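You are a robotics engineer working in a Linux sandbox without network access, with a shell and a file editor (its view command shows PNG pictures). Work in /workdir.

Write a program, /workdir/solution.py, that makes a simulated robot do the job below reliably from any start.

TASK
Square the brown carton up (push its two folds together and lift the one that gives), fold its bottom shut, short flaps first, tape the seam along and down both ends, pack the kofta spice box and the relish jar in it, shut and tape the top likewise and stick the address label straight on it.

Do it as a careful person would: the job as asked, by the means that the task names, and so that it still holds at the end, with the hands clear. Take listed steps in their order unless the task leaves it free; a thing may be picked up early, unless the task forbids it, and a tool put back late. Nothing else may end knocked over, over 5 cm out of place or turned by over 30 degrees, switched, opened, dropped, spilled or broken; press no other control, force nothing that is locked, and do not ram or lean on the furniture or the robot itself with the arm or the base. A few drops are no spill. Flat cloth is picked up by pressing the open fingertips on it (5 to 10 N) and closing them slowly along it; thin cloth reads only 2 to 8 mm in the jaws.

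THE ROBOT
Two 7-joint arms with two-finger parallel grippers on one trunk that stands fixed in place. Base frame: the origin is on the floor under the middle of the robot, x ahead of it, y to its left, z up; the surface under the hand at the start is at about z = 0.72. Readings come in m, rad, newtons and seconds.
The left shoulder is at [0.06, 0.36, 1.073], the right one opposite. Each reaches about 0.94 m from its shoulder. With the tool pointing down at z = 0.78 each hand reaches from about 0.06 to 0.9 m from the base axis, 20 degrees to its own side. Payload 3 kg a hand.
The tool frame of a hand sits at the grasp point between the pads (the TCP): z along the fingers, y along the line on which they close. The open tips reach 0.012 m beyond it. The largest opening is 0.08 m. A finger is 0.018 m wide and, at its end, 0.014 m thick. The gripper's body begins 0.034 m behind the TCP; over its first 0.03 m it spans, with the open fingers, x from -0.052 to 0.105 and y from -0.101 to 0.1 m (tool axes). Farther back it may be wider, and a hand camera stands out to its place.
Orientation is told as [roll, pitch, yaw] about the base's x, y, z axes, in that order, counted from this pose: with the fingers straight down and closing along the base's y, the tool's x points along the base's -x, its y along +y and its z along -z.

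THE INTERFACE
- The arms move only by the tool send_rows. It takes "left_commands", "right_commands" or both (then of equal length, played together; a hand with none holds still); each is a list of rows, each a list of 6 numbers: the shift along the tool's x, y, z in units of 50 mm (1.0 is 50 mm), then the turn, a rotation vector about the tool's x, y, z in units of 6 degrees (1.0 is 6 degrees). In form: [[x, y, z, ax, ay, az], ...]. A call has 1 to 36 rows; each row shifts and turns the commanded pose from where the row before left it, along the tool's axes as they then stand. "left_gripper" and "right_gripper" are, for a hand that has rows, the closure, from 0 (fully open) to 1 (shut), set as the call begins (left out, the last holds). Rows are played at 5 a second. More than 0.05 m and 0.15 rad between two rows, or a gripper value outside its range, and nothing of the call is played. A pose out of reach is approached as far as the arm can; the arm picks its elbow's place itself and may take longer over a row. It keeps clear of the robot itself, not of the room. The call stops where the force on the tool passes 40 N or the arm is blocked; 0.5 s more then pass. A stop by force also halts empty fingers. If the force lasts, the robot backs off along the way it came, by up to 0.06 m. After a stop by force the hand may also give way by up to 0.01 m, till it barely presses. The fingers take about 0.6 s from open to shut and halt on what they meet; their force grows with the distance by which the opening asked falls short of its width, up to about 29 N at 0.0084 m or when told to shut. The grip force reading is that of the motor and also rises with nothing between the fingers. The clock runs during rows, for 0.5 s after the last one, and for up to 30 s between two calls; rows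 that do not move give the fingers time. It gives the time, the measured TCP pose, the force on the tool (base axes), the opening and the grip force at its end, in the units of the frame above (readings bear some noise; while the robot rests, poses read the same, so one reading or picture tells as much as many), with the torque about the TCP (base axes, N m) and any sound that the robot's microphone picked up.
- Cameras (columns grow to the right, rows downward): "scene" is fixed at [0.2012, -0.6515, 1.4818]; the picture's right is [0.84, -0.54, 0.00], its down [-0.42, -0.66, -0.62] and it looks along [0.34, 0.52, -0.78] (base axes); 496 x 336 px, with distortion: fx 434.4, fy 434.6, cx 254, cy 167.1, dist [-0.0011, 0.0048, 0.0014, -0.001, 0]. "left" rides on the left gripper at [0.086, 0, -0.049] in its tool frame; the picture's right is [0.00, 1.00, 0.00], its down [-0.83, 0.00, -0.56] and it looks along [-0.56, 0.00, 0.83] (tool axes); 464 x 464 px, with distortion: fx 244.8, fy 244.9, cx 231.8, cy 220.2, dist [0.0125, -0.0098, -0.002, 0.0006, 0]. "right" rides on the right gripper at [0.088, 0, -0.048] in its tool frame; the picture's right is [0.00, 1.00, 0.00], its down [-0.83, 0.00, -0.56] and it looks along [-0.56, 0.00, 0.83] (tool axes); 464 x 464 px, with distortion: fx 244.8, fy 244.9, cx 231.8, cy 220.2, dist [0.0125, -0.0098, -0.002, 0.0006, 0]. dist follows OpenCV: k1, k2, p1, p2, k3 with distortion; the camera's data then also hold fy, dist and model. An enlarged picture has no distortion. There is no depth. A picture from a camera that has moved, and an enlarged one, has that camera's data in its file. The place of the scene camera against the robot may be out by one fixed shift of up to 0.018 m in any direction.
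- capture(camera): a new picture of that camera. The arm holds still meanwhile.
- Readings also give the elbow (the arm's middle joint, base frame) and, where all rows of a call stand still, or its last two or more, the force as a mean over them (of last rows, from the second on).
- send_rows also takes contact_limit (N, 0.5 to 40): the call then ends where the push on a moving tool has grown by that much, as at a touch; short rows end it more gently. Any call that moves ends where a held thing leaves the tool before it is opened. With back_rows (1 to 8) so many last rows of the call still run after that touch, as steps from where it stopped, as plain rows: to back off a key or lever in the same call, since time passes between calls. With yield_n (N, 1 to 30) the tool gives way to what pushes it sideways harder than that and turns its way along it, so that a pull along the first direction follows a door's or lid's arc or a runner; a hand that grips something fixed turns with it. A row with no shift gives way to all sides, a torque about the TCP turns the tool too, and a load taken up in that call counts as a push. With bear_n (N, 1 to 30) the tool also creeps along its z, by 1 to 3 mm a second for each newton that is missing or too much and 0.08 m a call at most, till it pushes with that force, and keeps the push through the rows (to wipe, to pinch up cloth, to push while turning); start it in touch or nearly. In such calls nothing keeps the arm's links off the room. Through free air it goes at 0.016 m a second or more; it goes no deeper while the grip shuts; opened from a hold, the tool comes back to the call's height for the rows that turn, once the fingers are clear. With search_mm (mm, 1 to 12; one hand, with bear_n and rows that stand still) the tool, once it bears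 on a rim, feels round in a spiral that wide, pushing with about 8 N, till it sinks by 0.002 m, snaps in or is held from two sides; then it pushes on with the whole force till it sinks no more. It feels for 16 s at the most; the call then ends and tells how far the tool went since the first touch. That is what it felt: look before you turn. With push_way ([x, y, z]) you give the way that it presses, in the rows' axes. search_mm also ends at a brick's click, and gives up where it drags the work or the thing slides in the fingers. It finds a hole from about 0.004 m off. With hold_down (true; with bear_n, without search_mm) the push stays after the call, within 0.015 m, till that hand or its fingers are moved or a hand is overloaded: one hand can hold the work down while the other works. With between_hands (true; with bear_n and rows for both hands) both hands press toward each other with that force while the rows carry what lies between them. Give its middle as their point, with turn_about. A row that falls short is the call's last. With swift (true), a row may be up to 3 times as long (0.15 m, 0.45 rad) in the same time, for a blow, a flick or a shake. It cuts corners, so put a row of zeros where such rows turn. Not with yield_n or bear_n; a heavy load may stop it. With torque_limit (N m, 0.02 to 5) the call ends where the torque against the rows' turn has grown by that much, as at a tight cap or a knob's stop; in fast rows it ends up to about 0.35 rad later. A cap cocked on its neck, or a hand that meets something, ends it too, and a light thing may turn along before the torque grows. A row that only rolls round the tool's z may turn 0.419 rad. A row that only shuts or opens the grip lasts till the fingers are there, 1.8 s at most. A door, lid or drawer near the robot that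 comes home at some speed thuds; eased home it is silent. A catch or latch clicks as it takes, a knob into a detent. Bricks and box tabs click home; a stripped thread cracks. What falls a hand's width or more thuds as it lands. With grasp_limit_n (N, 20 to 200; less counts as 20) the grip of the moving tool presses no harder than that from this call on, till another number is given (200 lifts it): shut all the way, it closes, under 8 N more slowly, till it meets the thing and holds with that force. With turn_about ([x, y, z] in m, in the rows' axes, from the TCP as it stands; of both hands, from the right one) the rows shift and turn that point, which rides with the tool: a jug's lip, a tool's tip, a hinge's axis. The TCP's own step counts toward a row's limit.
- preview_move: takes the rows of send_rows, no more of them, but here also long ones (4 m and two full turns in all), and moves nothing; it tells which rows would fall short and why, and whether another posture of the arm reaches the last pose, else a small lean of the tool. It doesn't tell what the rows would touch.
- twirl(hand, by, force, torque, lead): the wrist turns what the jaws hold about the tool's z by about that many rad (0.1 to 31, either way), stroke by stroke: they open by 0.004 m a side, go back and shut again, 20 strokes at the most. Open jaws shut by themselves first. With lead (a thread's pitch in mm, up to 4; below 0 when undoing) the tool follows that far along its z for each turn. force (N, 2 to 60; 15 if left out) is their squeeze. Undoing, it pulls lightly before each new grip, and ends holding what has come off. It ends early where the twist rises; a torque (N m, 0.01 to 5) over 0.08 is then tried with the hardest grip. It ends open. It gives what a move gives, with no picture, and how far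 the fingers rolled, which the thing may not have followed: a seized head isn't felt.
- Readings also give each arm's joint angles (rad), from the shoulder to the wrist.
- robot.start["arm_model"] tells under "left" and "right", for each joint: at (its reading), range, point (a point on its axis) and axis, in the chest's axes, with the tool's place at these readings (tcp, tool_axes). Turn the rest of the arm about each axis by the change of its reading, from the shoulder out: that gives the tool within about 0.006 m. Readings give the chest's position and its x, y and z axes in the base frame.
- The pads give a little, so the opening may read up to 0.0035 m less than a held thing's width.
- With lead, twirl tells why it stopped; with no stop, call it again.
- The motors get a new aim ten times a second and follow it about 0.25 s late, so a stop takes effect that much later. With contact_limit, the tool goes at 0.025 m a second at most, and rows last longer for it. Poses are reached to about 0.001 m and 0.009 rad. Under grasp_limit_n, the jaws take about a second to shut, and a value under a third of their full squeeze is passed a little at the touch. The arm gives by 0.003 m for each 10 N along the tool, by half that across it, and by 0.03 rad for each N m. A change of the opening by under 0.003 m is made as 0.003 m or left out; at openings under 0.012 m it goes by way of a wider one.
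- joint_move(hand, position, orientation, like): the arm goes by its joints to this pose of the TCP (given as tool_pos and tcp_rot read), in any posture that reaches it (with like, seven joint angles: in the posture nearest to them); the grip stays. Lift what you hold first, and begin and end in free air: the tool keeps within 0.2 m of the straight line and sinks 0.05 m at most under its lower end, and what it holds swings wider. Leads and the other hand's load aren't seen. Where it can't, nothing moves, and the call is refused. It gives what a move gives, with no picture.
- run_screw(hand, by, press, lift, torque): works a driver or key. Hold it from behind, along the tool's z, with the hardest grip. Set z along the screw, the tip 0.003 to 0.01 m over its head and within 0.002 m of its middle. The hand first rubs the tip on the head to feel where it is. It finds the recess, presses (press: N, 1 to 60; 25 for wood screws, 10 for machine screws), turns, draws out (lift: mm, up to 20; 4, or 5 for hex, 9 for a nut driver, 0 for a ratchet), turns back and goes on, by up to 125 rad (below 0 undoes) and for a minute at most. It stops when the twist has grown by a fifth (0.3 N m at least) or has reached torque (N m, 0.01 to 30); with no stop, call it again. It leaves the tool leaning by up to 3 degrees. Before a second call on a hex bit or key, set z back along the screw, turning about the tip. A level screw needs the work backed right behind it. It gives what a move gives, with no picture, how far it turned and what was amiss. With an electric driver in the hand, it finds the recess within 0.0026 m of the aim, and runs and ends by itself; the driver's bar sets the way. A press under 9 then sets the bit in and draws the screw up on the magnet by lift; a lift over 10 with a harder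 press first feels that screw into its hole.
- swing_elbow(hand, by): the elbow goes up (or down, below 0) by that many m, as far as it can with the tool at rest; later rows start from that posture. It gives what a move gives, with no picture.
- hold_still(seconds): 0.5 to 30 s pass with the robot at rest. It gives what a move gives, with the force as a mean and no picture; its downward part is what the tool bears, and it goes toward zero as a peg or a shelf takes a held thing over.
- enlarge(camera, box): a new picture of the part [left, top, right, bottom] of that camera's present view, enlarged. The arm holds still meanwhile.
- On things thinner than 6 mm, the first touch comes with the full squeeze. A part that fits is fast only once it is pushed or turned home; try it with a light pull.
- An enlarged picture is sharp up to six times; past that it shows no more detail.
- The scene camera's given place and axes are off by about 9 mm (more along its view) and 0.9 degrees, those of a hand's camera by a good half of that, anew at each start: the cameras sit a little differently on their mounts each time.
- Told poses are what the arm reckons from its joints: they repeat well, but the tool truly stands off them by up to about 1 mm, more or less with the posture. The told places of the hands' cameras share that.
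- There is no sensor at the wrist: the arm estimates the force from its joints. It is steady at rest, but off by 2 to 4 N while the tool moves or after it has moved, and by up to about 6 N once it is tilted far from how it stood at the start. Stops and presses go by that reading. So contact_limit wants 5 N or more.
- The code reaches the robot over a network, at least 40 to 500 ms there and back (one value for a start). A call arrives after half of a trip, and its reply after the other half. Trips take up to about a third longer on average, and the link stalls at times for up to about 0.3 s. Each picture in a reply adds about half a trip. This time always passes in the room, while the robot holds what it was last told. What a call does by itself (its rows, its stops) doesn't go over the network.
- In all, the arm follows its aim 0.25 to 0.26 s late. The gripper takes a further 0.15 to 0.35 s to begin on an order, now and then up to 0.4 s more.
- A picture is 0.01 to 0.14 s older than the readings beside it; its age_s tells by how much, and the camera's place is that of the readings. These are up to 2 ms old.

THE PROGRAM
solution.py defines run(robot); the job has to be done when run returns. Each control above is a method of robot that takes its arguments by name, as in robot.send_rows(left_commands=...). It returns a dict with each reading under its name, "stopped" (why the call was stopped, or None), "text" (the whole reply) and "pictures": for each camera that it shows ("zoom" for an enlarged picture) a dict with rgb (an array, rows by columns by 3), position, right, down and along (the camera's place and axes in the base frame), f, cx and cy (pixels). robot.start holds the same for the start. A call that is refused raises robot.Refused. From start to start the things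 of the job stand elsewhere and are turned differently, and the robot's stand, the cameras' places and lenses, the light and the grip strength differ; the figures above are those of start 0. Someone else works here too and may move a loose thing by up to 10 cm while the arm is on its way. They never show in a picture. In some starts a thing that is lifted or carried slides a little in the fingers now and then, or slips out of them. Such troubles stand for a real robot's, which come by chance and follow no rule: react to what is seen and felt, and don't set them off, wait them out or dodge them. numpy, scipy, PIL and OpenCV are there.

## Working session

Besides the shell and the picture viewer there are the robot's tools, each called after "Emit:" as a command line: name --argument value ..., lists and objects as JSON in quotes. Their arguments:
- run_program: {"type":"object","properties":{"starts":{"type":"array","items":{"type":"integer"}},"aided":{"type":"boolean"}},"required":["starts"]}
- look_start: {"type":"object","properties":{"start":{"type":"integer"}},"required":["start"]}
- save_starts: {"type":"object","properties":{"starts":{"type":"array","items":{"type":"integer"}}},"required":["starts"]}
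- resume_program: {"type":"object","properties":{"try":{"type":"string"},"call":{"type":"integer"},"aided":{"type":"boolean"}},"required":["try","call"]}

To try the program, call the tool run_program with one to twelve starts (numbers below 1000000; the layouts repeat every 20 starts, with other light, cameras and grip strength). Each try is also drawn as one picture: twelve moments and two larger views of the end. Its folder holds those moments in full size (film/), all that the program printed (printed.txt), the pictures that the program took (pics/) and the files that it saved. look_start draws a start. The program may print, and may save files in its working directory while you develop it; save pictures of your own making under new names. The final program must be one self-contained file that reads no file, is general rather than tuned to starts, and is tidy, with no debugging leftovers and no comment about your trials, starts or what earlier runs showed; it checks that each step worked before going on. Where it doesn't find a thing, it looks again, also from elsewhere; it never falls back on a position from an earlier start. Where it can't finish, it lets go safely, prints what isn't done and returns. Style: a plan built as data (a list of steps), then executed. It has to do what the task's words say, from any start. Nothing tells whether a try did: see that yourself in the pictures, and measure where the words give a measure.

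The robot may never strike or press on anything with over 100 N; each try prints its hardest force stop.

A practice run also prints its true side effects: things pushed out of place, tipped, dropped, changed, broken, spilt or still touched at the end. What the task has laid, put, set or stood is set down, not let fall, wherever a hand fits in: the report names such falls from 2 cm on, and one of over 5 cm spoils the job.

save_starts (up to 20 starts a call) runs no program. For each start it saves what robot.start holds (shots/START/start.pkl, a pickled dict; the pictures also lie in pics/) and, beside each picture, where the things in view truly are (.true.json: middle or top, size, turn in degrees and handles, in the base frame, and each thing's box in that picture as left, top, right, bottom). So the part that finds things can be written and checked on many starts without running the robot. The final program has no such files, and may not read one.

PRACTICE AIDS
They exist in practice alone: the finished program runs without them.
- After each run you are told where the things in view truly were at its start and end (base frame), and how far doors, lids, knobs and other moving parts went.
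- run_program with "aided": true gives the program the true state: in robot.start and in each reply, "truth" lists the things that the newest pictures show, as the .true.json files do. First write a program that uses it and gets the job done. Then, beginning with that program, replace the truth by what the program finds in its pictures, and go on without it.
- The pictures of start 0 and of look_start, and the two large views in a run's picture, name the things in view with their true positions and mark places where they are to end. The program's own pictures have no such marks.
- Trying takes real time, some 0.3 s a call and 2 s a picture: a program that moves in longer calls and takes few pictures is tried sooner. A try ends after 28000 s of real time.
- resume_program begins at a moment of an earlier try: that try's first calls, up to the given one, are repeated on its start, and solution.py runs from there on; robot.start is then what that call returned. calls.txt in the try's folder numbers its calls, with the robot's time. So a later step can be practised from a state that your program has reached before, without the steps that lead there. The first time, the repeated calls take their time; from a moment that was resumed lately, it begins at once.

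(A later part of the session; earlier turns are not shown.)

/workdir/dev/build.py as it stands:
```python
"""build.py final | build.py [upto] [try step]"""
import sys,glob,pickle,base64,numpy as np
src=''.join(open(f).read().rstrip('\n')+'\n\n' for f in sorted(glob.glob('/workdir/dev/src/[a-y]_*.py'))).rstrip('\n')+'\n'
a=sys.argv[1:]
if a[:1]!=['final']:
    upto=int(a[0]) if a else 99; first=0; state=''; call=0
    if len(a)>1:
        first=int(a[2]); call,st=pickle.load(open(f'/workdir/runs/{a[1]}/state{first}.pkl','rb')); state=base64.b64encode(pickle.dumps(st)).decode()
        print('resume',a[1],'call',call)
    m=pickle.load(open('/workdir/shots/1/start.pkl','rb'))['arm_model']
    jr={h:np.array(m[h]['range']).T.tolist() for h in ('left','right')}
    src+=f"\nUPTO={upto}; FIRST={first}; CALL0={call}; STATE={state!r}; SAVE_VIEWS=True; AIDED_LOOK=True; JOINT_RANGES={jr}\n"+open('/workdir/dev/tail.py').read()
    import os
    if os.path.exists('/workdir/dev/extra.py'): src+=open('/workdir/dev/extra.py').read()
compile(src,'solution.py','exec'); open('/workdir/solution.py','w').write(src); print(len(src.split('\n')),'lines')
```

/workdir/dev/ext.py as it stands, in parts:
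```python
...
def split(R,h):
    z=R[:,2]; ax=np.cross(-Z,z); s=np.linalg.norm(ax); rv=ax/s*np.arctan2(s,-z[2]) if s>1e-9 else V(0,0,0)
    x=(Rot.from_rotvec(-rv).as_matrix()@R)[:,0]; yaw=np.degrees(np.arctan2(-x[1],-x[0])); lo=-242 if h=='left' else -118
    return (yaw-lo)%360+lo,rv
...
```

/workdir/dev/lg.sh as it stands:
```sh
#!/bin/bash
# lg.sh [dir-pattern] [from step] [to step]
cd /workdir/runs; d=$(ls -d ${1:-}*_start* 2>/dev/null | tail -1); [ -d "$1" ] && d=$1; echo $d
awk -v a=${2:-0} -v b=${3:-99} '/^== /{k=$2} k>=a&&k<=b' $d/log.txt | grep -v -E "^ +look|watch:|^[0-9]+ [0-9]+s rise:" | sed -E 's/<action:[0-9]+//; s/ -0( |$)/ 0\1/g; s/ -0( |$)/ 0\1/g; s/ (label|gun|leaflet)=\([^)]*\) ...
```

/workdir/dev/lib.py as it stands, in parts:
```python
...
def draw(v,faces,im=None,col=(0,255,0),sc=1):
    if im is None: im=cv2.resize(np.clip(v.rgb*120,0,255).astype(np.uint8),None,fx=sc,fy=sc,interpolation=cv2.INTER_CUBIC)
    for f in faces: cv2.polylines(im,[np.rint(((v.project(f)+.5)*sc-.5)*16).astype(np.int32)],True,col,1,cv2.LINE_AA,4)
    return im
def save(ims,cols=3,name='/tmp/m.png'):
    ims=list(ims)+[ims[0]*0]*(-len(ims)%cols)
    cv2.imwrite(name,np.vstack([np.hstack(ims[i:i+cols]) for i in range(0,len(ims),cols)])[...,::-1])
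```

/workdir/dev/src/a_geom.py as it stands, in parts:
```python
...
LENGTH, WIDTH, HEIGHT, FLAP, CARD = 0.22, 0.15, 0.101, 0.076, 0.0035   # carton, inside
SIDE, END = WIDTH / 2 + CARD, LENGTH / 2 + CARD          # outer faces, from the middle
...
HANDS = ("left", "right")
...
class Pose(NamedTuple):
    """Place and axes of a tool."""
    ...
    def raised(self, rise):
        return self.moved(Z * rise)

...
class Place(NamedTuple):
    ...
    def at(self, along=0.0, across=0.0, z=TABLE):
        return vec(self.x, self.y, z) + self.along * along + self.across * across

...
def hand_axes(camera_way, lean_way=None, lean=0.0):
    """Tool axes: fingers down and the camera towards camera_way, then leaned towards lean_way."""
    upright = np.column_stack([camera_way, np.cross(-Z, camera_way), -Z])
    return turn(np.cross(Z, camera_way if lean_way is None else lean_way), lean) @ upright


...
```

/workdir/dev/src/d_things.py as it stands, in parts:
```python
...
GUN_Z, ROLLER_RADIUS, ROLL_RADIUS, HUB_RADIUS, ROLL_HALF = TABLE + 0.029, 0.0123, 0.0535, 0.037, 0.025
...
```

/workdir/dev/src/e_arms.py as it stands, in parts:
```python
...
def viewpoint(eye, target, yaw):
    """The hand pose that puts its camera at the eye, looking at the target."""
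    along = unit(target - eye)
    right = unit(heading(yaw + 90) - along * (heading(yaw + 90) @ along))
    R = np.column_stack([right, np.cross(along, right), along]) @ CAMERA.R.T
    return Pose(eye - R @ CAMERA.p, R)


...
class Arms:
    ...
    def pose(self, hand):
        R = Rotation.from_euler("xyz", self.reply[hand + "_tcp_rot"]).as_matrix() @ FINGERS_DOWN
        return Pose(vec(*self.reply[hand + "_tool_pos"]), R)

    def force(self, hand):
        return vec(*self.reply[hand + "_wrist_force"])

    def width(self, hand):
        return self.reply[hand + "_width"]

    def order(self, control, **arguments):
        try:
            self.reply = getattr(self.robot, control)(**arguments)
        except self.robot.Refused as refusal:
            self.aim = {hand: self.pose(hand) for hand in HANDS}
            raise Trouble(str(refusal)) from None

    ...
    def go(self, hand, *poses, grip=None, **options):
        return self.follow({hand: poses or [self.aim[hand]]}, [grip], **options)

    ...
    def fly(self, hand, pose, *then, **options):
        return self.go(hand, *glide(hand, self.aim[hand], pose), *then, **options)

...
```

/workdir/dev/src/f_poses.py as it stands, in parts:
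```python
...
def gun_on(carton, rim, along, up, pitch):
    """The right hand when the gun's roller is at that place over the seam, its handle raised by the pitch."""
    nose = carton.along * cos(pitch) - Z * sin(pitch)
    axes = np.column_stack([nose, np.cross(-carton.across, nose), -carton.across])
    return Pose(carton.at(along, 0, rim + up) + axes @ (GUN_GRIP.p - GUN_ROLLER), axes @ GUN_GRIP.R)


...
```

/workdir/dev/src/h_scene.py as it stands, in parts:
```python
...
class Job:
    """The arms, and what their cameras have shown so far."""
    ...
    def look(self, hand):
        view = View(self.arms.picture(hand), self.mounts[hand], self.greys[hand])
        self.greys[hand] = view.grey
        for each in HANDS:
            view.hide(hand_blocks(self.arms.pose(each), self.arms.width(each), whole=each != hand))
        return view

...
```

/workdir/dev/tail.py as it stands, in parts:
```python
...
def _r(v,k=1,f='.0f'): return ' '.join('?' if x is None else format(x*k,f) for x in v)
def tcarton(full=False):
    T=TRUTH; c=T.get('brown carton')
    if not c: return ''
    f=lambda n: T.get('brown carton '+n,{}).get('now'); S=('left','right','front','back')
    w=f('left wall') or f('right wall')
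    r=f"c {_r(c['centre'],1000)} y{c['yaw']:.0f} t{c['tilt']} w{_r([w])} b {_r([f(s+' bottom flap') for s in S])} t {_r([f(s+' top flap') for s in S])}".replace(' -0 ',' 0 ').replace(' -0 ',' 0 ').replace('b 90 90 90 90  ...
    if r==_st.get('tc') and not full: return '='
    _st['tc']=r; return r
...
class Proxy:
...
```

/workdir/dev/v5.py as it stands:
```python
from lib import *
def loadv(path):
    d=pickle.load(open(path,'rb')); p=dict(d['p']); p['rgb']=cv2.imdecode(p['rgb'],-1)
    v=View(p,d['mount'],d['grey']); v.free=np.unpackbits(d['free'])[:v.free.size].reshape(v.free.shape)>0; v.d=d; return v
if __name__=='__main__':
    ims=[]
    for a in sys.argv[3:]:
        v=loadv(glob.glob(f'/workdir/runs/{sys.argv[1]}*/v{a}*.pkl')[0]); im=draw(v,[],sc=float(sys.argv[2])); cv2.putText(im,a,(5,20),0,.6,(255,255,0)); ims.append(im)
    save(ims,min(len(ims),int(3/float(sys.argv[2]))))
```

```bash
cd /workdir/dev; W=230 ./lg.sh 082_start11 9 9; grep -h "watch" ../runs/082_start11/log.txt | tail -2 | cut -c1-400; echo; W=330 ./lg.sh 082_start16 8 8 | head -16; W=200 ./lg.sh 082_start14 8 8 | head -48
```

```text
082_start11
== 9 turn it upright (call 183)
184 390s turn_over:1455 |L 373 -70 849 F -3 -4 1 w47.7 e13 j5:0.18 |R 483 -253 847 F -1 1 2 w47.9 e5 | = 
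185 390s turn_over:1458 |L 374 -70 849 F -3 -5 2 w47.7 e13 j5:0.18 |R 482 -253 847 F -1 1 -1 w47.9 e5 | = 
186 392s turn_over:1459 |L 382 -84 849 F -9 9 6 w48.1 e13 j5:0.16 |R 475 -241 847 F 4 -13 0 w47.9 e5 | c 423 -77 846 y-150 t90 w87 t 0 0 0 1 
187 396s turn_over:1460 |L 471 -46 878 F -3 10 2 w48.3 e11 |R 509 -225 876 F -1 -14 1 w48.5 e0 | c 472 -61 835 y154 t90 w87 t 0 0 0 1 
188 397s turn_over:1461 |L 471 -47 872 F -5 10 12 w47.9 e11 |R 509 -226 867 F 1 -17 5 w48.1 e0 | c 472 -60 833 y-77 t93 w87 t 0 0 0 1 
189 398s turn_over:1462 |L 465 -32 869 F -4 -6 2 w47.7 e11 |R 512 -238 867 F -2 1 -1 w47.9 e-0 | c 472 -59 834 y-77 t93 w87 t 0 0 0 1 
190 401s turn_over:1458 |L 429 -40 852 F -2 -6 1 w47.7 e9 |R 473 -247 850 F 0 2 1 w47.9 e4 | = 
191 402s turn_over:1459 |L 433 -53 852 F -7 11 7 w46.7 e9 |R 470 -234 851 F 2 -15 4 w48.6 e4 | c 473 -59 833 y-77 t92 w88 t 0 0 0 1 
192 406s turn_over:1460 |L 419 -56 816 F -9 7 1 w47.7 e24 j5:0.17 |R 514 -213 815 F 7 -11 0 w48.3 e2 | c 410 -79 774 y30 t90 w87 t 0 0 0 1 
193 408s turn_over:1461 |L 419 -56 810 F -2 0 2 w47.7 e25 j5:0.18 |R 515 -213 808 F 1 -2 2 w48.1 e2 | c 410 -79 772 y30 t90 w87 t 0 0 0 1  STOP stopped in row 4 (left hand): the force on the tool passed its limit at 40 N (the read
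!! TROUBLE Trouble('stopped in row 4 (left hand): the force on the tool passed its limit at 40 N (the readings are from after the stop); the commanded pose is now the measured one') 756
196 412s let_go:1780 |L 420 -6 1030 F -1 -3 2 w47.7 e-12 j5:0.17 tw0.8 | = 
197 413s let_go:1780 |R 514 -262 1031 F -1 1 1 w47.9 e2 | = 
   cpu 0s  carton=(0.459,-0.145,31)[7,-5,1] jar=(0.488,0.212,0)[3,-3] box=(0.339,0.297,45)[-1,-1,0] sh 88 fl 91 91 87 90 | c 409 -79 772 y30 t90 w87 t 0 0 0 1
200 418s let_go:1780<run:1818 |L 394 38 1061 F 1 1 0 w79.6 e-42 j6:0.08 tw1.6 | = 
201 419s let_go:1780<run:1818 |R 480 -328 1064 F 1 2 1 w80.0 e1 | = 
   look v182r watch:1126<tape_seam:1561
198 417s watch:1124<measure_standing:1140 |L 394 -11 1061 F 0 0 -0 w79.6 e-45 j5:0.00 tw1.7 |R 481 -279 1064 F 1 0 -1 w80.0 e2 | = left hand out of reach, approached as far as the arm can: row 11 (row 11: joint 5, 6 at its end (1 is at the shoulder); short by 0.004 m and 0.07 rad)

082_start16
== 8 tape the bottom (call 132)
133 305s tape_seam:1528 |L 479 -98 1075 F -1 0 -2 w79.7 e6 |R 448 -520 1080 F -1 0 1 w79.5 e3 | = 
134 308s take:1251<tape_seam:1529 |R 685 -519 885 F -2 1 1 w55.4 e-0 | = 
   fit confirm:1114<take:1253 [ 0.7026 -0.489  34.449 ] 0.65
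136 310s take:1255<tape_seam:1529 |R 685 -520 805 F -2 2 0 w55.4 e0 | = 
   fit confirm:1114<take:1253 [ 0.7005 -0.489  34.283 ] 0.49
138 314s take:1255<tape_seam:1529 |R 683 -521 745 F -1 0 3 w55.4 e0 | = 
139 316s take:1258<tape_seam:1529 |R 683 -521 746 F -2 -1 2 w21.8 e0 | =  inhand -34 18 -3 t0
   handle 222 428 gun in hand -34.0 17.6 -3.5 tilt 0
142 321s tape_seam:1533 |R 690 -376 919 F -2 0 -4 w21.8 e25 | = right hand out of reach, approached as far as the arm can: row 16 (row 16: the arm is stretched; short by 0.006 m and 0.052 rad)
!! TROUBLE Trouble('right hand out of reach, approached as far as the arm can: row 16 (row 16: the arm is stretched; short by 0.006 m and 0.052 rad)') 756
143 326s lay_gun_back:1515<let_go:1767 |R 684 -521 786 F -2 1 -3 w21.8 e-1 | = 
144 328s set_down:1271<lay_gun_back:1516 |R 684 -522 745 F -3 0 0 w21.8 e-1 | = 
145 330s set_down:1272<lay_gun_back:1516 |R 684 -521 744 F -2 1 0 w55.9 e-1 | = 
146 332s let_go:1774 |R 684 -521 744 F -1 1 0 w55.9 e-1 | = 
082_start14
== 8 tape the bottom (call 132)
133 290s untwist:1079 |L 400 250 1080 F 0 0 1 w80.0 e-5 |R 450 -520 1078 F -1 1 1 w80.0 e3 | = 
134 292s take_posture:789<untwist:1081 |L 400 250 1080 F 0 0 1 w80.0 e-0 | = 
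135 295s tape_seam:1528 |L 392 -175 1073 F 0 1 1 w80.0 e10 |R 450 -520 1078 F -2 1 -1 w80.0 e3 | = 
136 299s take:1251<tape_seam:1529 |R 532 -712 885 F -2 0 0 w56.1 e-6 | = 
   fit confirm:1114<take:1253 [ 0.5675 -0.6996 -4.6041] 0.54
138 301s take:1255<tape_seam:1529 |R 534 -714 804 F -1 -1 -1 w56.1 e-7 | = 
   fit confirm:1114<take:1253 [ 0.5668 -0.6981 -3.3264] 0.30
140 304s take:1255<tape_seam:1529 |R 533 -714 744 F -1 0 2 w56.1 e-7 | = 
141 307s take:1258<tape_seam:1529 |R 533 -714 744 F -1 0 1 w22.1 e-7 | =  inhand -32 18 -5 t0
   handle 270 435 gun in hand -31.6 17.5 -4.8 tilt 0
144 313s tape_seam:1533 |R 634 -303 945 F -2 -2 -3 w22.1 e4 | = 
145 316s hold_seam:1506<tape_seam:1534 |L 417 -230 960 F 1 0 1 w80.0 e17 | = 
146 319s hold_seam:1507<tape_seam:1534 |L 418 -232 912 F 1 0 15 w78.3 e18 | c 467 -122 846 y-155 t90 w88 b 90 90 90 89 t 0 0 2 2 
147 322s tape_seam:1535 |R 660 -115 1107 F -2 0 -3 w22.1 e8 | c 467 -122 846 y-155 t90 w88 t 0 0 2 2 
   handle 270 428 gun in hand -32.0 17.1 -4.2 tilt 90
150 324s tape_seam:1538 |R 660 -115 1107 F -2 0 -3 w22.1 e7 | = right hand out of reach, approached as far as the arm can: row 1 TEXT time: 324.0 / left_tool_pos: [0.4175, -0.2315, 0.9111] / left_tcp_
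151 326s roll:1526<tape_seam:1540 |R 657 -116 1007 F -2 -1 -2 w22.1 e7 | = 
152 328s roll:1526<tape_seam:1541 |R 636 -126 1008 F 2 1 -3 w22.5 e6 | c 467 -122 847 y-155 t90 w88 t 0 0 2 2 
153 331s roll:1526<tape_seam:1542 |R 636 -127 1062 F 2 1 -5 w22.5 e6 | c 466 -123 847 y-155 t90 w88 t 0 0 2 2 heard: rip
154 335s roll:1526<tape_seam:1543 |R 606 -140 1092 F -1 -1 -5 w22.1 e5 | c 467 -122 846 y-155 t90 w88 t 0 0 2 2 
155 338s roll:1526<tape_seam:1544 |R 587 -147 1087 F 2 0 10 w22.1 e5 | c 467 -122 846 y-155 t90 w88 t 0 0 2 1 heard: snap, rip
156 339s tape_seam:1545 |L 416 -229 984 F 0 0 0 w80.0 e16 | c 467 -121 846 y-155 t90 w88 t 0 0 2 1 
157 344s tape_seam:1546 |L 390 44 1067 F 0 0 1 w80.0 e-9 | = 
158 349s roll:1526<tape_seam:1547 |R 482 -195 1061 F -1 -1 7 w22.3 e3 | c 467 -122 846 y-155 t90 w87 t 0 0 2 1 
159 355s roll:1526<tape_seam:1548 |R 321 -268 1046 F -1 -1 4 w22.5 e1 | = heard: rip, rip, rip, rip
160 359s hold_seam:1506<tape_seam:1549 |L 544 -172 960 F 0 0 1 w80.0 e23 | = 
161 362s hold_seam:1507<tape_seam:1549 |L 545 -172 911 F -1 1 12 w79.8 e24 | c 467 -123 846 y-155 t90 w87 t 0 0 1 2 
162 366s roll:1526<tape_seam:1550 |R 273 -289 1023 F -2 0 -2 w22.1 e1 j4:0.27 | = heard: rip
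163 368s roll:1526<tape_seam:1551 |R 284 -284 1024 F -7 -3 -3 w22.7 e1 j4:0.29 | = heard: rip
164 371s roll:1526<tape_seam:1552 |R 282 -285 971 F -4 -2 -2 w22.7 e1 | = heard: rip
165 374s roll:1526<tape_seam:1554 |R 318 -268 1002 F -11 -6 2 w22.9 e1 | c 468 -122 846 y-155 t90 w87 t 0 0 1 2 heard: snap
166 375s roll:1526<tape_seam:1555 |R 284 -284 990 F 0 0 -2 w22.9 e1 | = 
167 377s tape_seam:1558 |L 544 -171 1025 F -1 0 0 w80.0 e22 | c 468 -122 846 y-155 t90 w87 t 0 0 1 1 
168 382s lay_gun_back:1515<tape_seam:1559 |R 532 -713 784 F -2 1 -3 w22.1 e-9 | = 
169 385s set_down:1271<lay_gun_back:1516 |R 532 -714 744 F 0 0 -2 w22.1 e-9 | =  STOP stopped in row 1 (right hand): the force on the tool changed by as much as was asked; the 
170 387s set_down:1272<lay_gun_back:1516 |R 532 -714 744 F 0 1 0 w56.1 e-9 | = 
   tape_shows False
!! TROUBLE Trouble("the tape doesn't lie as it should") 45
175 396s let_go:1780 |L 601 -7 1128 F 1 -1 0 w80.0 e11 | = 
176 397s let_go:1780 |R 428 -395 1128 F 0 1 0 w80.0 e3 | = 
   cpu 5s  carton=(0.498,-0.192,25)[1,1,-0] jar=(0.640,0.183,0)[2,-3] box=(0.495,0.128,100)[-1,-1,-0] sh 87 fl 52 48 46 3 | c 468 -122 846 y-155 t90 w87 t 0 0 1 1
== 8 tape the bottom (call 180)
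181 408s untwist:1079 |L 399 250 1080 F 0 1 0 w80.0 e-4 |R 454 -520 1080 F 0 0 0 w80.0 e5 | = 
182 410s take_posture:789<untwist:1081 |L 400 250 1080 F 0 0 1 w80.0 e-0 | = 
183 414s tape_seam:1528 |L 389 -176 1074 F -1 0 1 w80.0 e10 |R 454 -519 1081 F 0 0 0 w80.0 e5 | = 
184 417s take:1251<tape_seam:1529 |R 536 -713 885 F 0 2 1 w56.1 e-8 | = 
```

```bash
cd /workdir/dev; grep -h -E "snap|tape_shows" ../runs/082_start{11,14}/log.txt | cut -c1-170; ls ../runs/082_start14 | grep -E "^v(17|21|22|37)" | tr '\n' ' '; python v5.py 082_start14 1.5 172l 173r
```

```text
176 374s lay_gun_back:1515<tape_seam:1559 |R 430 -505 784 F -1 1 -4 w21.9 e2 | = heard: snap
   tape_shows True
155 338s roll:1526<tape_seam:1544 |R 587 -147 1087 F 2 0 10 w22.1 e5 | c 467 -122 846 y-155 t90 w88 t 0 0 2 1 heard: snap, rip
165 374s roll:1526<tape_seam:1554 |R 318 -268 1002 F -11 -6 2 w22.9 e1 | c 468 -122 846 y-155 t90 w87 t 0 0 1 2 heard: snap
   tape_shows False
213 493s roll:1526<tape_seam:1554 |R 323 -270 1005 F -10 -5 3 w22.9 e1 | c 470 -123 846 y-154 t90 w87 t 0 0 0 2 heard: snap
   tape_shows True
357 840s roll:1526<tape_seam:1542 |R 636 -124 987 F 3 -0 -4 w22.5 e12 | = heard: rip, snap, rip, rip
368 880s roll:1526<tape_seam:1552 |R 282 -284 898 F -4 -2 -1 w22.5 e3 | = heard: rip, rip, snap, rip
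371 886s roll:1526<tape_seam:1557 |R 285 -283 1025 F -0 -1 -4 w22.9 e-0 j4:0.30 | = heard: snap
   tape_shows True
v173l.pkl v174r.pkl v178l.pkl v179r.pkl v221l.pkl v222r.pkl v378l.pkl v379r.pkl Traceback (most recent call last):
  File "/workdir/dev/v5.py", line 8, in <module>
    v=loadv(glob.glob(f'/workdir/runs/{sys.argv[1]}*/v{a}*.pkl')[0]); im=draw(v,[],sc=float(sys.argv[2])); cv2.putText(im,a,(5,20),0,.6,(255,255,0)); ims.append(im)
            ~~~~~~~~~~~~~~~~~~~~~~~~~~~~~~~~~~~~~~~~~~~~~~~~~~~~^^^
IndexError: list index out of range
```

View /tmp/m.png

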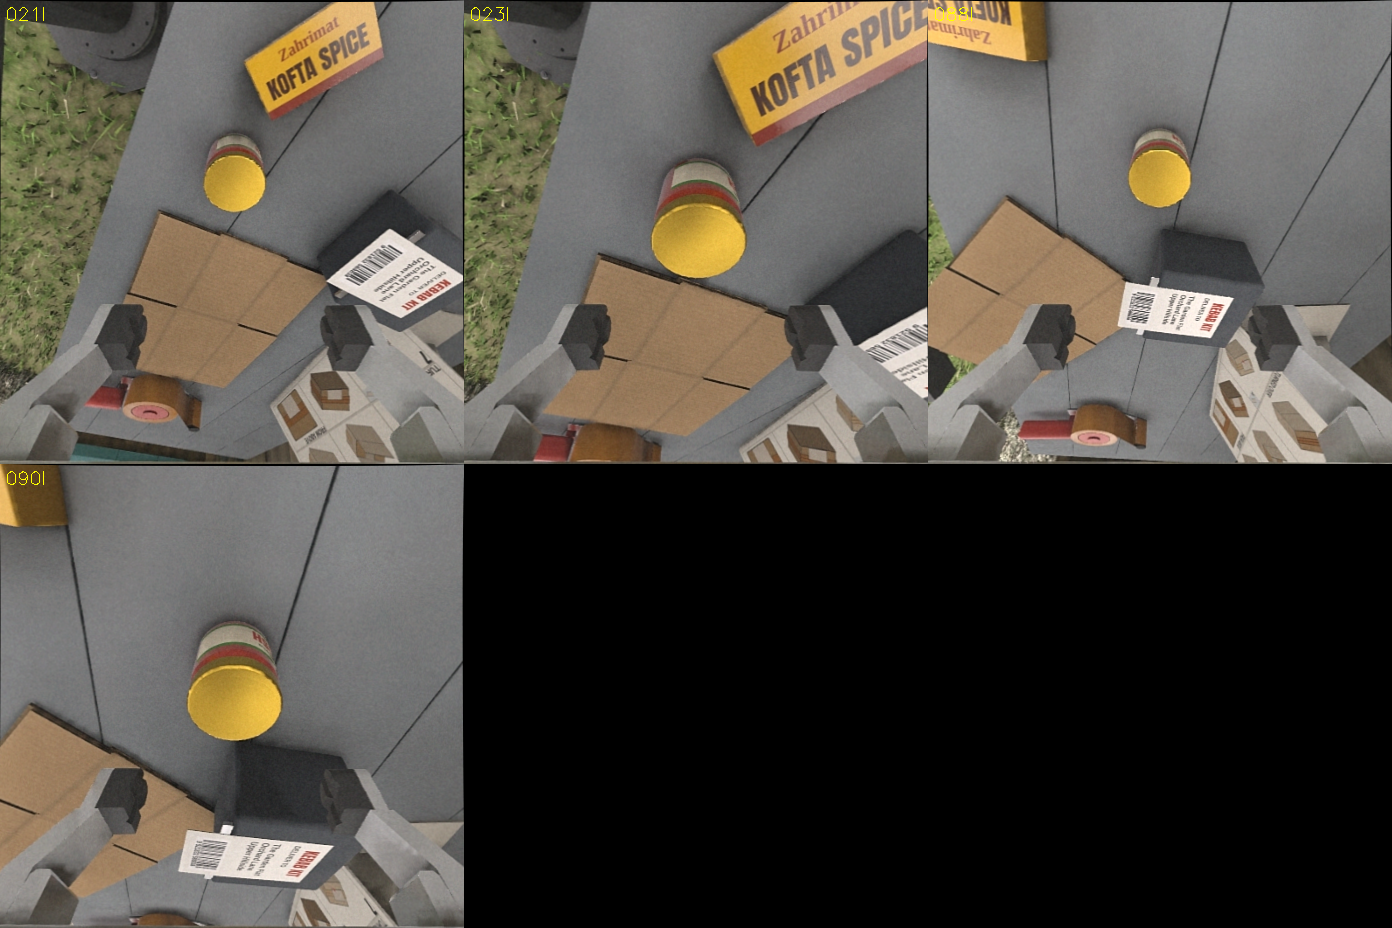

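```bash
cd /workdir/dev; cat > v7.py <<'E'
"""v7.py RUN ids: crops round the carton"""
from v5 import *
ims=[]
for a in sys.argv[2:]:
    run,a=(a.split(':') if ':' in a else (sys.argv[1],a))
    v=loadv(glob.glob(f'/workdir/runs/{run}/v{a}*.pkl')[0]); im=draw(v,[]); im=cv2.resize(im[30:330,82:382],None,fx=1.5,fy=1.5,interpolation=cv2.INTER_CUBIC); cv2.putText(im,a,(5,20),0,.6,(255,255,0)); ims.append(im)
save(ims,min(len(ims),3))
E
python v7.py 082_start14 173l 221l 378l 174r 222r 379r
```

```text
(no output)
```

View /tmp/m.png

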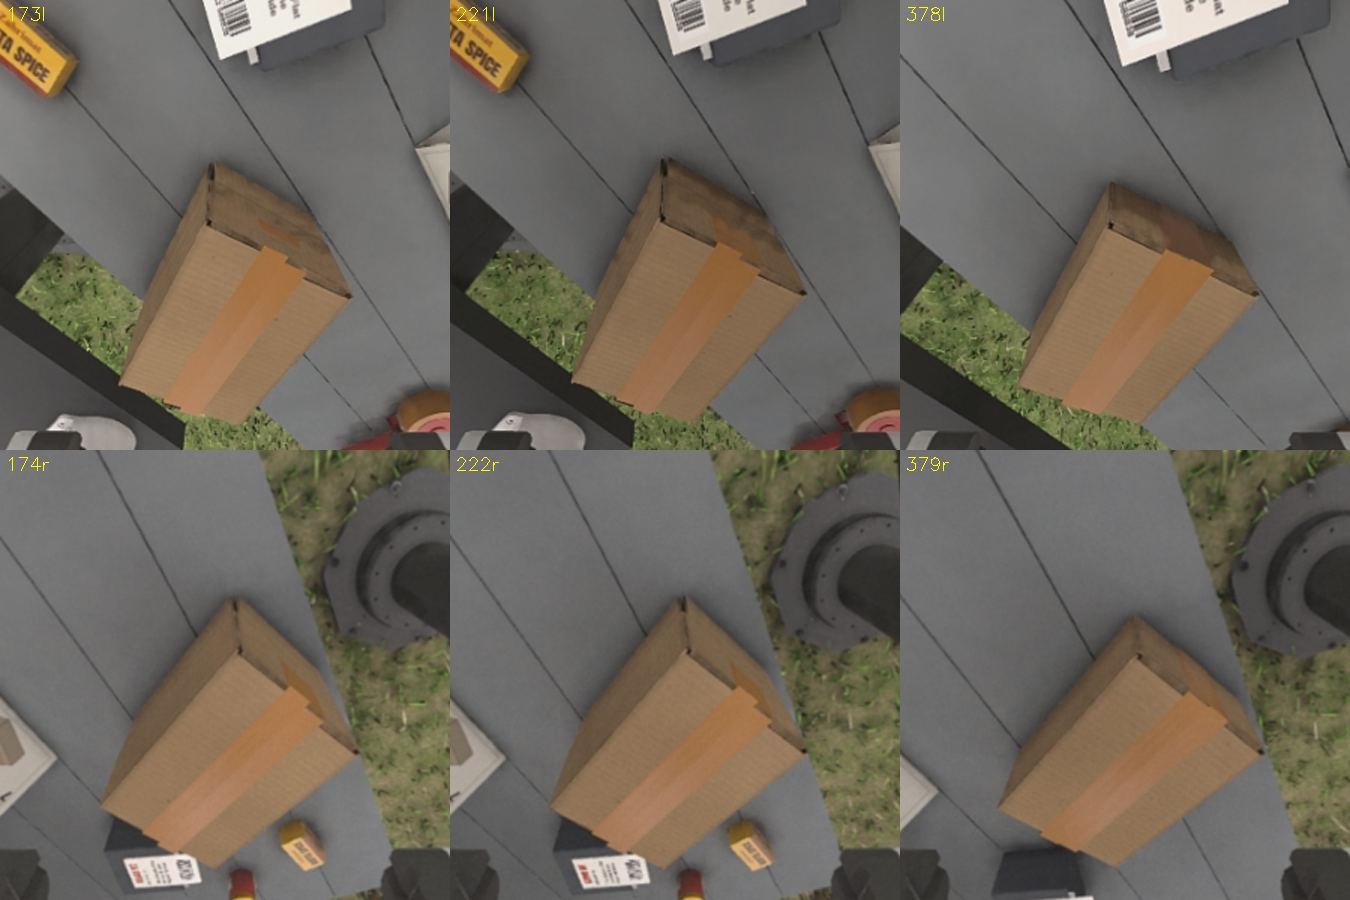

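```bash
cd /workdir/dev; cat > x_head.py <<'E'
def begin(robot):
    job=Job(Proxy(robot)); _st['job']=job; arms=job.arms; arms.aim={h:arms.pose(h) for h in HANDS}
    return job,arms,job.carton
def show(arms,t=''):
    r=arms.reply; _print(t,'F',_r(arms.force('right'),1,'.1f'),'T',_r(r['right_torque'],1,'.2f'),f"w{arms.width('right')*1000:.1f} g{r['right_finger_force']:.1f}",arms.heard,tcarton()); arms.heard=''
E
cat > mkx.sh <<'E'
#!/bin/bash
# mkx.sh file run step
cat x_head.py $1 > extra.py; python build.py 99 $2 $3; rm extra.py
E
chmod +x mkx.sh
cat > x1.py <<'E'
def run(robot):
    job,arms,carton=begin(robot); wall,top=END+ROLLER_RADIUS,CARD/2+ROLLER_RADIUS
    def roll(*ways,**o): arms.go("right",*[gun_on(carton,job.rim,*w) for w in ways],**o); show(arms,str(np.round(ways[-1],3)))
    for P in (92,84,78):
        roll((wall+.012,-.06,P),step=.02,rest=3)
        for od in (0,.004,.008,.012,.018,.024): roll((wall-od,-.06,P),step=.004,rest=3)
        arms.order('hold_still',seconds=3); show(arms,'3s')
        roll((wall+.012,-.06,P),step=.02,rest=3)
    job.look('right'); arms.robot.enlarge(camera='scene',box=[150,20,350,220])
E
./mkx.sh x1.py 082_start14 8
```

```text
resume 082_start14 call 132
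1977 lines
```

Emit:
resume_program --try "082_start14" --call 147 --aided true

```text
start 14: the program ran to its end; ended at 376 s after 29 calls; force stops 0; side effects: kit carton back bottom is still touched; kit carton front bottom is still touched; kit tape gun is still touched; picture: runs/083_start14/film.png
truly, at the start (base frame, m): brown carton middle [0.612, -0.225, 0.722], turned -87.0 degrees; kofta spice box middle [0.494, 0.128, 0.74], turned -80.0 degrees; brown carton inside top [0.568, -0.227, 0.798], turned -87.0 degrees; relish jar middle [0.45, -0.075, 0.752], turned 142.0 degrees; address label middle [0.708, 0.02, 0.795], turned -109.0 degrees; brown carton back bottom flap middle [0.531, -0.379, 0.731], turned to 0.0 degrees (shut 90.0, open 0.0); brown carton back wall middle [0.62, -0.374, 0.731], turned to 178.0 degrees (shut 90.0, open 0.0); brown carton right bottom flap middle [0.537, -0.414, 0.724], turned to -0.0 degrees (shut 90.0, open 0.0); brown carton right wall middle [0.622, -0.41, 0.724], turned to 2.0 degrees (shut 90.0, open 0.0); brown carton back top flap middle [0.709, -0.37, 0.731], turned to 0.0 degrees (shut 90.0, open 0.0); brown carton front bottom flap middle [0.524, -0.229, 0.722], turned to 0.0 degrees (shut 90.0, open 0.0); brown carton left bottom flap middle [0.526, -0.194, 0.728], turned to 0.0 degrees (shut 90.0, open 0.0); brown carton left wall middle [0.61, -0.19, 0.728], turned to 2.0 degrees (shut 90.0, open 0.0); leaflet middle [0.869, -0.417, 0.853], turned -89.0 degrees; brown carton front top flap middle [0.701, -0.22, 0.722], turned to 0.0 degrees (shut 90.0, open 0.0); brown carton left top flap middle [0.695, -0.185, 0.728], turned to 0.0 degrees (shut 90.0, open 0.0)
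truly, at the end (base frame, m): brown carton middle [0.466, -0.122, 0.846], turned -155.0 degrees; kofta spice box middle [0.494, 0.128, 0.74], turned -80.0 degrees; brown carton inside top [0.499, -0.192, 0.891], turned -155.0 degrees; relish jar middle [0.638, 0.186, 0.752], turned 146.0 degrees; address label middle [0.708, 0.02, 0.795], turned -109.0 degrees; brown carton right bottom flap middle [0.43, -0.226, 0.893], turned to 89.7 degrees (shut 90.0, open 0.0); red tape gun middle [0.643, -0.128, 0.98], turned 27.0 degrees; brown carton right wall middle [0.395, -0.241, 0.846], turned to 87.4 degrees (shut 90.0, open 0.0); brown carton back bottom flap middle [0.509, -0.229, 0.897], turned to 89.5 degrees (shut 90.0, open 0.0); brown carton front bottom flap middle [0.482, -0.157, 0.897], turned to 90.0 degrees (shut 90.0, open 0.0); brown carton back wall middle [0.526, -0.264, 0.846], turned to 92.6 degrees (shut 90.0, open 0.0); brown carton left bottom flap middle [0.562, -0.16, 0.893], turned to 89.7 degrees (shut 90.0, open 0.0); brown carton right top flap middle [0.395, -0.241, 0.761], turned to -0.0 degrees (shut 90.0, open 0.0); brown carton left wall middle [0.597, -0.146, 0.846], turned to 87.4 degrees (shut 90.0, open 0.0); brown carton back top flap middle [0.525, -0.263, 0.758], turned to 1.5 degrees (shut 90.0, open 0.0); brown carton front top flap middle [0.466, -0.123, 0.758], turned to 1.5 degrees (shut 90.0, open 0.0)
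truly, parts that move: brown carton back bottom flap turns from 90 (shut) to 0 (open) degrees: 0 at the start, -12.7 to 90.5 on the way, 89.5 at the end; brown carton back wall turns from 90 (shut) to 0 (open) degrees: 178 at the start, 45 to 178 on the way, 92.6 at the end; brown carton right bottom flap turns from 90 (shut) to 0 (open) degrees: -0 at the start, -0 to 115 on the way, 89.7 at the end; brown carton right wall turns from 90 (shut) to 0 (open) degrees: 2 at the start, 2 to 135 on the way, 87.4 at the end; brown carton back top flap turns from 90 (shut) to 0 (open) degrees: 0 at the start, 0 to 4.1 on the way, 1.5 at the end; brown carton front bottom flap turns from 90 (shut) to 0 (open) degrees: 0 at the start, -2.2 to 90 on the way, 90 at the end; brown carton left bottom flap turns from 90 (shut) to 0 (open) degrees: 0 at the start, 0 to 116.3 on the way, 89.7 at the end; brown carton left wall turns from 90 (shut) to 0 (open) degrees: 2 at the start, 2 to 135 on the way, 87.4 at the end
[ 0.138 -0.06  92.   ] F -1.0 -0.2 -3.6 T -0.33 0.14 -0.15 w22.1 g22.8  =
[ 0.126 -0.06  92.   ] F -0.9 -0.3 -3.0 T -0.11 0.10 -0.25 w22.1 g23.2  =
[ 0.122 -0.06  92.   ] F 1.2 -0.3 -3.2 T 0.04 -0.22 -0.10 w22.1 g23.1  =
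[ 0.118 -0.06  92.   ] F 2.9 1.5 -2.5 T 0.05 -0.41 -0.21 w22.1 g22.9  =
[ 0.114 -0.06  92.   ] F 3.7 0.7 -2.3 T 0.21 -0.51 -0.14 w22.5 g22.9  =
[ 0.108 -0.06  92.   ] F 3.3 1.6 -3.2 T 0.32 -0.48 -0.17 w23.1 g22.9  =
[ 0.102 -0.06  92.   ] F 4.4 0.9 -4.5 T 0.48 -0.52 -0.05 w23.5 g22.9  =
3s F 4.4 1.0 -4.4 T 0.44 -0.49 -0.04 w23.5 g22.8  =
[ 0.138 -0.06  92.   ] F -3.5 -1.0 -3.2 T -0.15 0.18 -0.44 w22.1 g22.2  =
[ 0.138 -0.06  84.   ] F -0.3 -0.6 -3.7 T -0.15 0.05 -0.16 w22.1 g23.1  =
[ 0.126 -0.06  84.   ] F -1.5 -0.4 -4.2 T -0.11 0.21 -0.13 w22.1 g22.9  =
[ 0.122 -0.06  84.   ] F 1.4 0.5 -4.2 T 0.09 -0.15 0.05 w22.1 g23.0  =
[ 0.118 -0.06  84.   ] F 4.3 1.0 -3.8 T 0.17 -0.60 -0.01 w22.1 g23.0  =
[ 0.114 -0.06  84.   ] F 4.7 1.0 -2.0 T 0.08 -0.70 -0.05 w22.3 g23.1  =
[ 0.108 -0.06  84.   ] F 5.0 2.1 -1.8 T 0.06 -0.57 -0.03 w23.1 g22.6  =
[ 0.102 -0.06  84.   ] F 4.0 1.9 -2.0 T 0.03 -0.64 -0.09 w23.5 g23.1  =
3s F 3.8 1.9 -2.2 T 0.02 -0.64 -0.12 w23.5 g22.5  =
[ 0.138 -0.06  84.   ] F -1.7 -1.9 -4.6 T -0.10 0.10 -0.44 w22.1 g22.7  =
[ 0.138 -0.06  78.   ] F 0.5 0.0 -4.5 T -0.16 0.28 -0.03 w22.1 g23.3  =
[ 0.126 -0.06  78.   ] F 0.8 -0.7 -2.9 T -0.45 0.10 0.05 w22.1 g23.3  =
[ 0.122 -0.06  78.   ] F 1.2 0.2 -3.7 T -0.14 -0.10 -0.11 w22.1 g23.0  =
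[ 0.118 -0.06  78.   ] F 3.9 1.8 -2.8 T 0.17 -0.38 -0.40 w22.1 g22.4  =
[ 0.114 -0.06  78.   ] F 6.1 2.2 -1.0 T 0.19 -0.56 -0.29 w22.3 g23.0  =
[ 0.108 -0.06  78.   ] F 6.9 2.0 -0.5 T 0.12 -0.66 -0.18 w23.1 g23.0  =
[ 0.102 -0.06  78.   ] F 6.7 2.7 -0.4 T 0.18 -0.52 -0.18 w23.9 g22.7  =
3s F 6.3 2.5 -0.7 T 0.15 -0.51 -0.21 w23.9 g23.0  =
[ 0.138 -0.06  78.   ] F -1.3 -1.2 -4.3 T -0.16 0.28 -0.13 w22.1 g22.6  =
```

```bash
cd /workdir/dev; cat > x1.py <<'E'
def run(robot):
    job,arms,carton=begin(robot); wall,top=END+ROLLER_RADIUS,CARD/2+ROLLER_RADIUS
    def roll(*ways,**o): arms.go("right",*[gun_on(carton,job.rim,*w) for w in ways],**o); show(arms,str(np.round(ways[-1],3)))
    P=78
    roll((wall+.012,-.06,P),step=.02,rest=3,grasp_limit_n=20,grip=1)
    roll((wall - 0.010, -0.06, P), step=0.004, rest=1)
    for z in (-.045,-.03,-.017,-.005): roll((wall - 0.012, z, P), step=0.005)
    roll((wall + 0.004, 0, P), (wall, 0.021, 82), (0.102, 0.021, 85), step=0.005)
    roll((0.102, top - 0.002, 85), (0.082, top - 0.003, 85), step=0.003, rest=1)
    arms.go("left", arms.aim["left"].raised(0.08))
    arms.fly("left", Pose(carton.at(0, 0.26, job.rim + 0.17), hand_axes(carton.across)))
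    roll((0.078, top - 0.004, 60), (0.07, top - 0.005, 50), step=0.005, spin=4)
    roll((0, top - 0.005, 50), (-0.085, top - 0.005, 42), step=0.008)
    arms.fly("left",viewpoint(carton.at(.22,.1,job.rim+.1),carton.at(.11,0,job.rim-.02),carton.yaw+210),rest=2); job.look('left')
E
./mkx.sh x1.py 082_start14 8
```

```text
resume 082_start14 call 132
1982 lines
```

Emit:
resume_program --try "082_start14" --call 147 --aided true

```text
start 14: the program ran to its end; ended at 358 s after 14 calls; force stops 0; side effects: kit tape gun is still touched; picture: runs/084_start14/film.png
truly, at the start (base frame, m): brown carton middle [0.612, -0.225, 0.722], turned -87.0 degrees; kofta spice box middle [0.494, 0.128, 0.74], turned -80.0 degrees; brown carton inside top [0.568, -0.227, 0.798], turned -87.0 degrees; relish jar middle [0.45, -0.075, 0.752], turned 142.0 degrees; address label middle [0.708, 0.02, 0.795], turned -109.0 degrees; brown carton back bottom flap middle [0.531, -0.379, 0.731], turned to 0.0 degrees (shut 90.0, open 0.0); brown carton back wall middle [0.62, -0.374, 0.731], turned to 178.0 degrees (shut 90.0, open 0.0); brown carton right bottom flap middle [0.537, -0.414, 0.724], turned to -0.0 degrees (shut 90.0, open 0.0); brown carton right wall middle [0.622, -0.41, 0.724], turned to 2.0 degrees (shut 90.0, open 0.0); brown carton back top flap middle [0.709, -0.37, 0.731], turned to 0.0 degrees (shut 90.0, open 0.0); brown carton front bottom flap middle [0.524, -0.229, 0.722], turned to 0.0 degrees (shut 90.0, open 0.0); brown carton left bottom flap middle [0.526, -0.194, 0.728], turned to 0.0 degrees (shut 90.0, open 0.0); brown carton left wall middle [0.61, -0.19, 0.728], turned to 2.0 degrees (shut 90.0, open 0.0); leaflet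 middle [0.869, -0.417, 0.853], turned -89.0 degrees; brown carton front top flap middle [0.701, -0.22, 0.722], turned to 0.0 degrees (shut 90.0, open 0.0); brown carton left top flap middle [0.695, -0.185, 0.728], turned to 0.0 degrees (shut 90.0, open 0.0)
truly, at the end (base frame, m): brown carton middle [0.467, -0.122, 0.846], turned -155.0 degrees; brown carton inside top [0.499, -0.191, 0.891], turned -155.0 degrees; relish jar middle [0.638, 0.186, 0.752], turned 146.0 degrees; address label middle [0.708, 0.02, 0.795], turned -109.0 degrees; red tape gun middle [0.355, -0.258, 1.04], turned 24.0 degrees; brown carton left bottom flap middle [0.562, -0.16, 0.893], turned to 90.0 degrees (shut 90.0, open 0.0); brown carton left wall middle [0.598, -0.145, 0.846], turned to 87.4 degrees (shut 90.0, open 0.0); brown carton front bottom flap middle [0.483, -0.156, 0.897], turned to 90.3 degrees (shut 90.0, open 0.0); brown carton back bottom flap middle [0.51, -0.229, 0.897], turned to 90.3 degrees (shut 90.0, open 0.0); brown carton right bottom flap middle [0.43, -0.225, 0.893], turned to 90.0 degrees (shut 90.0, open 0.0); brown carton left top flap middle [0.598, -0.145, 0.762], turned to 0.0 degrees (shut 90.0, open 0.0); brown carton right wall middle [0.395, -0.24, 0.846], turned to 87.4 degrees (shut 90.0, open 0.0); brown carton back wall middle [0.526, -0.263, 0.846], turned to 92.6 degrees (shut 90.0, open 0.0); brown carton front top flap middle [0.467, -0.123, 0.758], turned to 2.1 degrees (shut 90.0, open 0.0); brown carton back top flap middle [0.526, -0.263, 0.758], turned to 1.1 degrees (shut 90.0, open 0.0); brown carton right top flap middle [0.395, -0.24, 0.762], turned to -0.0 degrees (shut 90.0, open 0.0)
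truly, parts that move: brown carton back bottom flap turns from 90 (shut) to 0 (open) degrees: 0 at the start, 0 to 90.3 on the way, 90.3 at the end; brown carton back wall turns from 90 (shut) to 0 (open) degrees: 178 at the start, 92.5 to 178 on the way, 92.6 at the end; brown carton right bottom flap turns from 90 (shut) to 0 (open) degrees: -0 at the start, -0 to 90 on the way, 90 at the end; brown carton right wall turns from 90 (shut) to 0 (open) degrees: 2 at the start, 2 to 87.5 on the way, 87.4 at the end; brown carton back top flap turns from 90 (shut) to 0 (open) degrees: 0 at the start, 0 to 1.6 on the way, 1.1 at the end; brown carton front bottom flap turns from 90 (shut) to 0 (open) degrees: 0 at the start, 0 to 90.3 on the way, 90.3 at the end; brown carton left bottom flap turns from 90 (shut) to 0 (open) degrees: 0 at the start, 0 to 90 on the way, 90 at the end; brown carton left wall turns from 90 (shut) to 0 (open) degrees: 2 at the start, 2 to 87.5 on the way, 87.4 at the end
[ 0.138 -0.06  78.   ] F -0.6 0.6 -3.8 T -0.30 0.16 -0.16 w22.1 g22.8  =
[ 0.116 -0.06  78.   ] F 5.6 2.8 -1.8 T 0.34 -0.53 -0.33 w22.1 g22.9  =
[ 0.114 -0.045 78.   ] F 1.6 0.6 -4.9 T 0.04 -0.47 -0.49 w22.3 g23.4 heard: rip =
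[ 0.114 -0.03  78.   ] F 2.6 0.6 -6.7 T 0.33 -0.46 -0.37 w22.3 g22.9 heard: rip =
[ 0.114 -0.017 78.   ] F 1.0 0.6 -4.3 T 0.06 -0.45 -0.59 w22.3 g23.2 heard: rip =
[ 0.114 -0.005 78.   ] F 1.7 0.6 -5.0 T 0.13 -0.32 -0.53 w22.3 g23.5  =
[ 0.102  0.021 85.   ] F -0.3 -0.4 -3.5 T -0.20 0.20 -0.10 w22.1 g22.8  =
[ 0.082  0.011 85.   ] F 0.9 1.5 4.5 T 0.09 0.22 0.04 w22.1 g23.1 heard: rip =
[ 0.07   0.009 50.   ] F 1.9 0.9 5.2 T -0.08 -0.38 0.04 w22.1 g23.6 heard: rip =
[-0.085  0.009 42.   ] F 1.6 -0.4 2.5 T 0.07 -0.42 0.01 w22.3 g22.9 heard: rip, rip, rip, rip =
```

```bash
cd /workdir/dev; python v5.py 084_start14 1.5 1; python - <<'E'
import cv2,glob
from v5 import *
a=cv2.imread('/tmp/m.png'); v=loadv('/workdir/runs/082_start14/v136r.pkl') if glob.glob('/workdir/runs/082_start14/v136r.pkl') else loadv(sorted(glob.glob('/workdir/runs/082_start14/v13[57]r.pkl'))[0])
b=draw(v,[],sc=1.5)[...,::-1]; cv2.imwrite('/tmp/m.png',np.hstack([a,b]))
E
```

```text
(no output)
```

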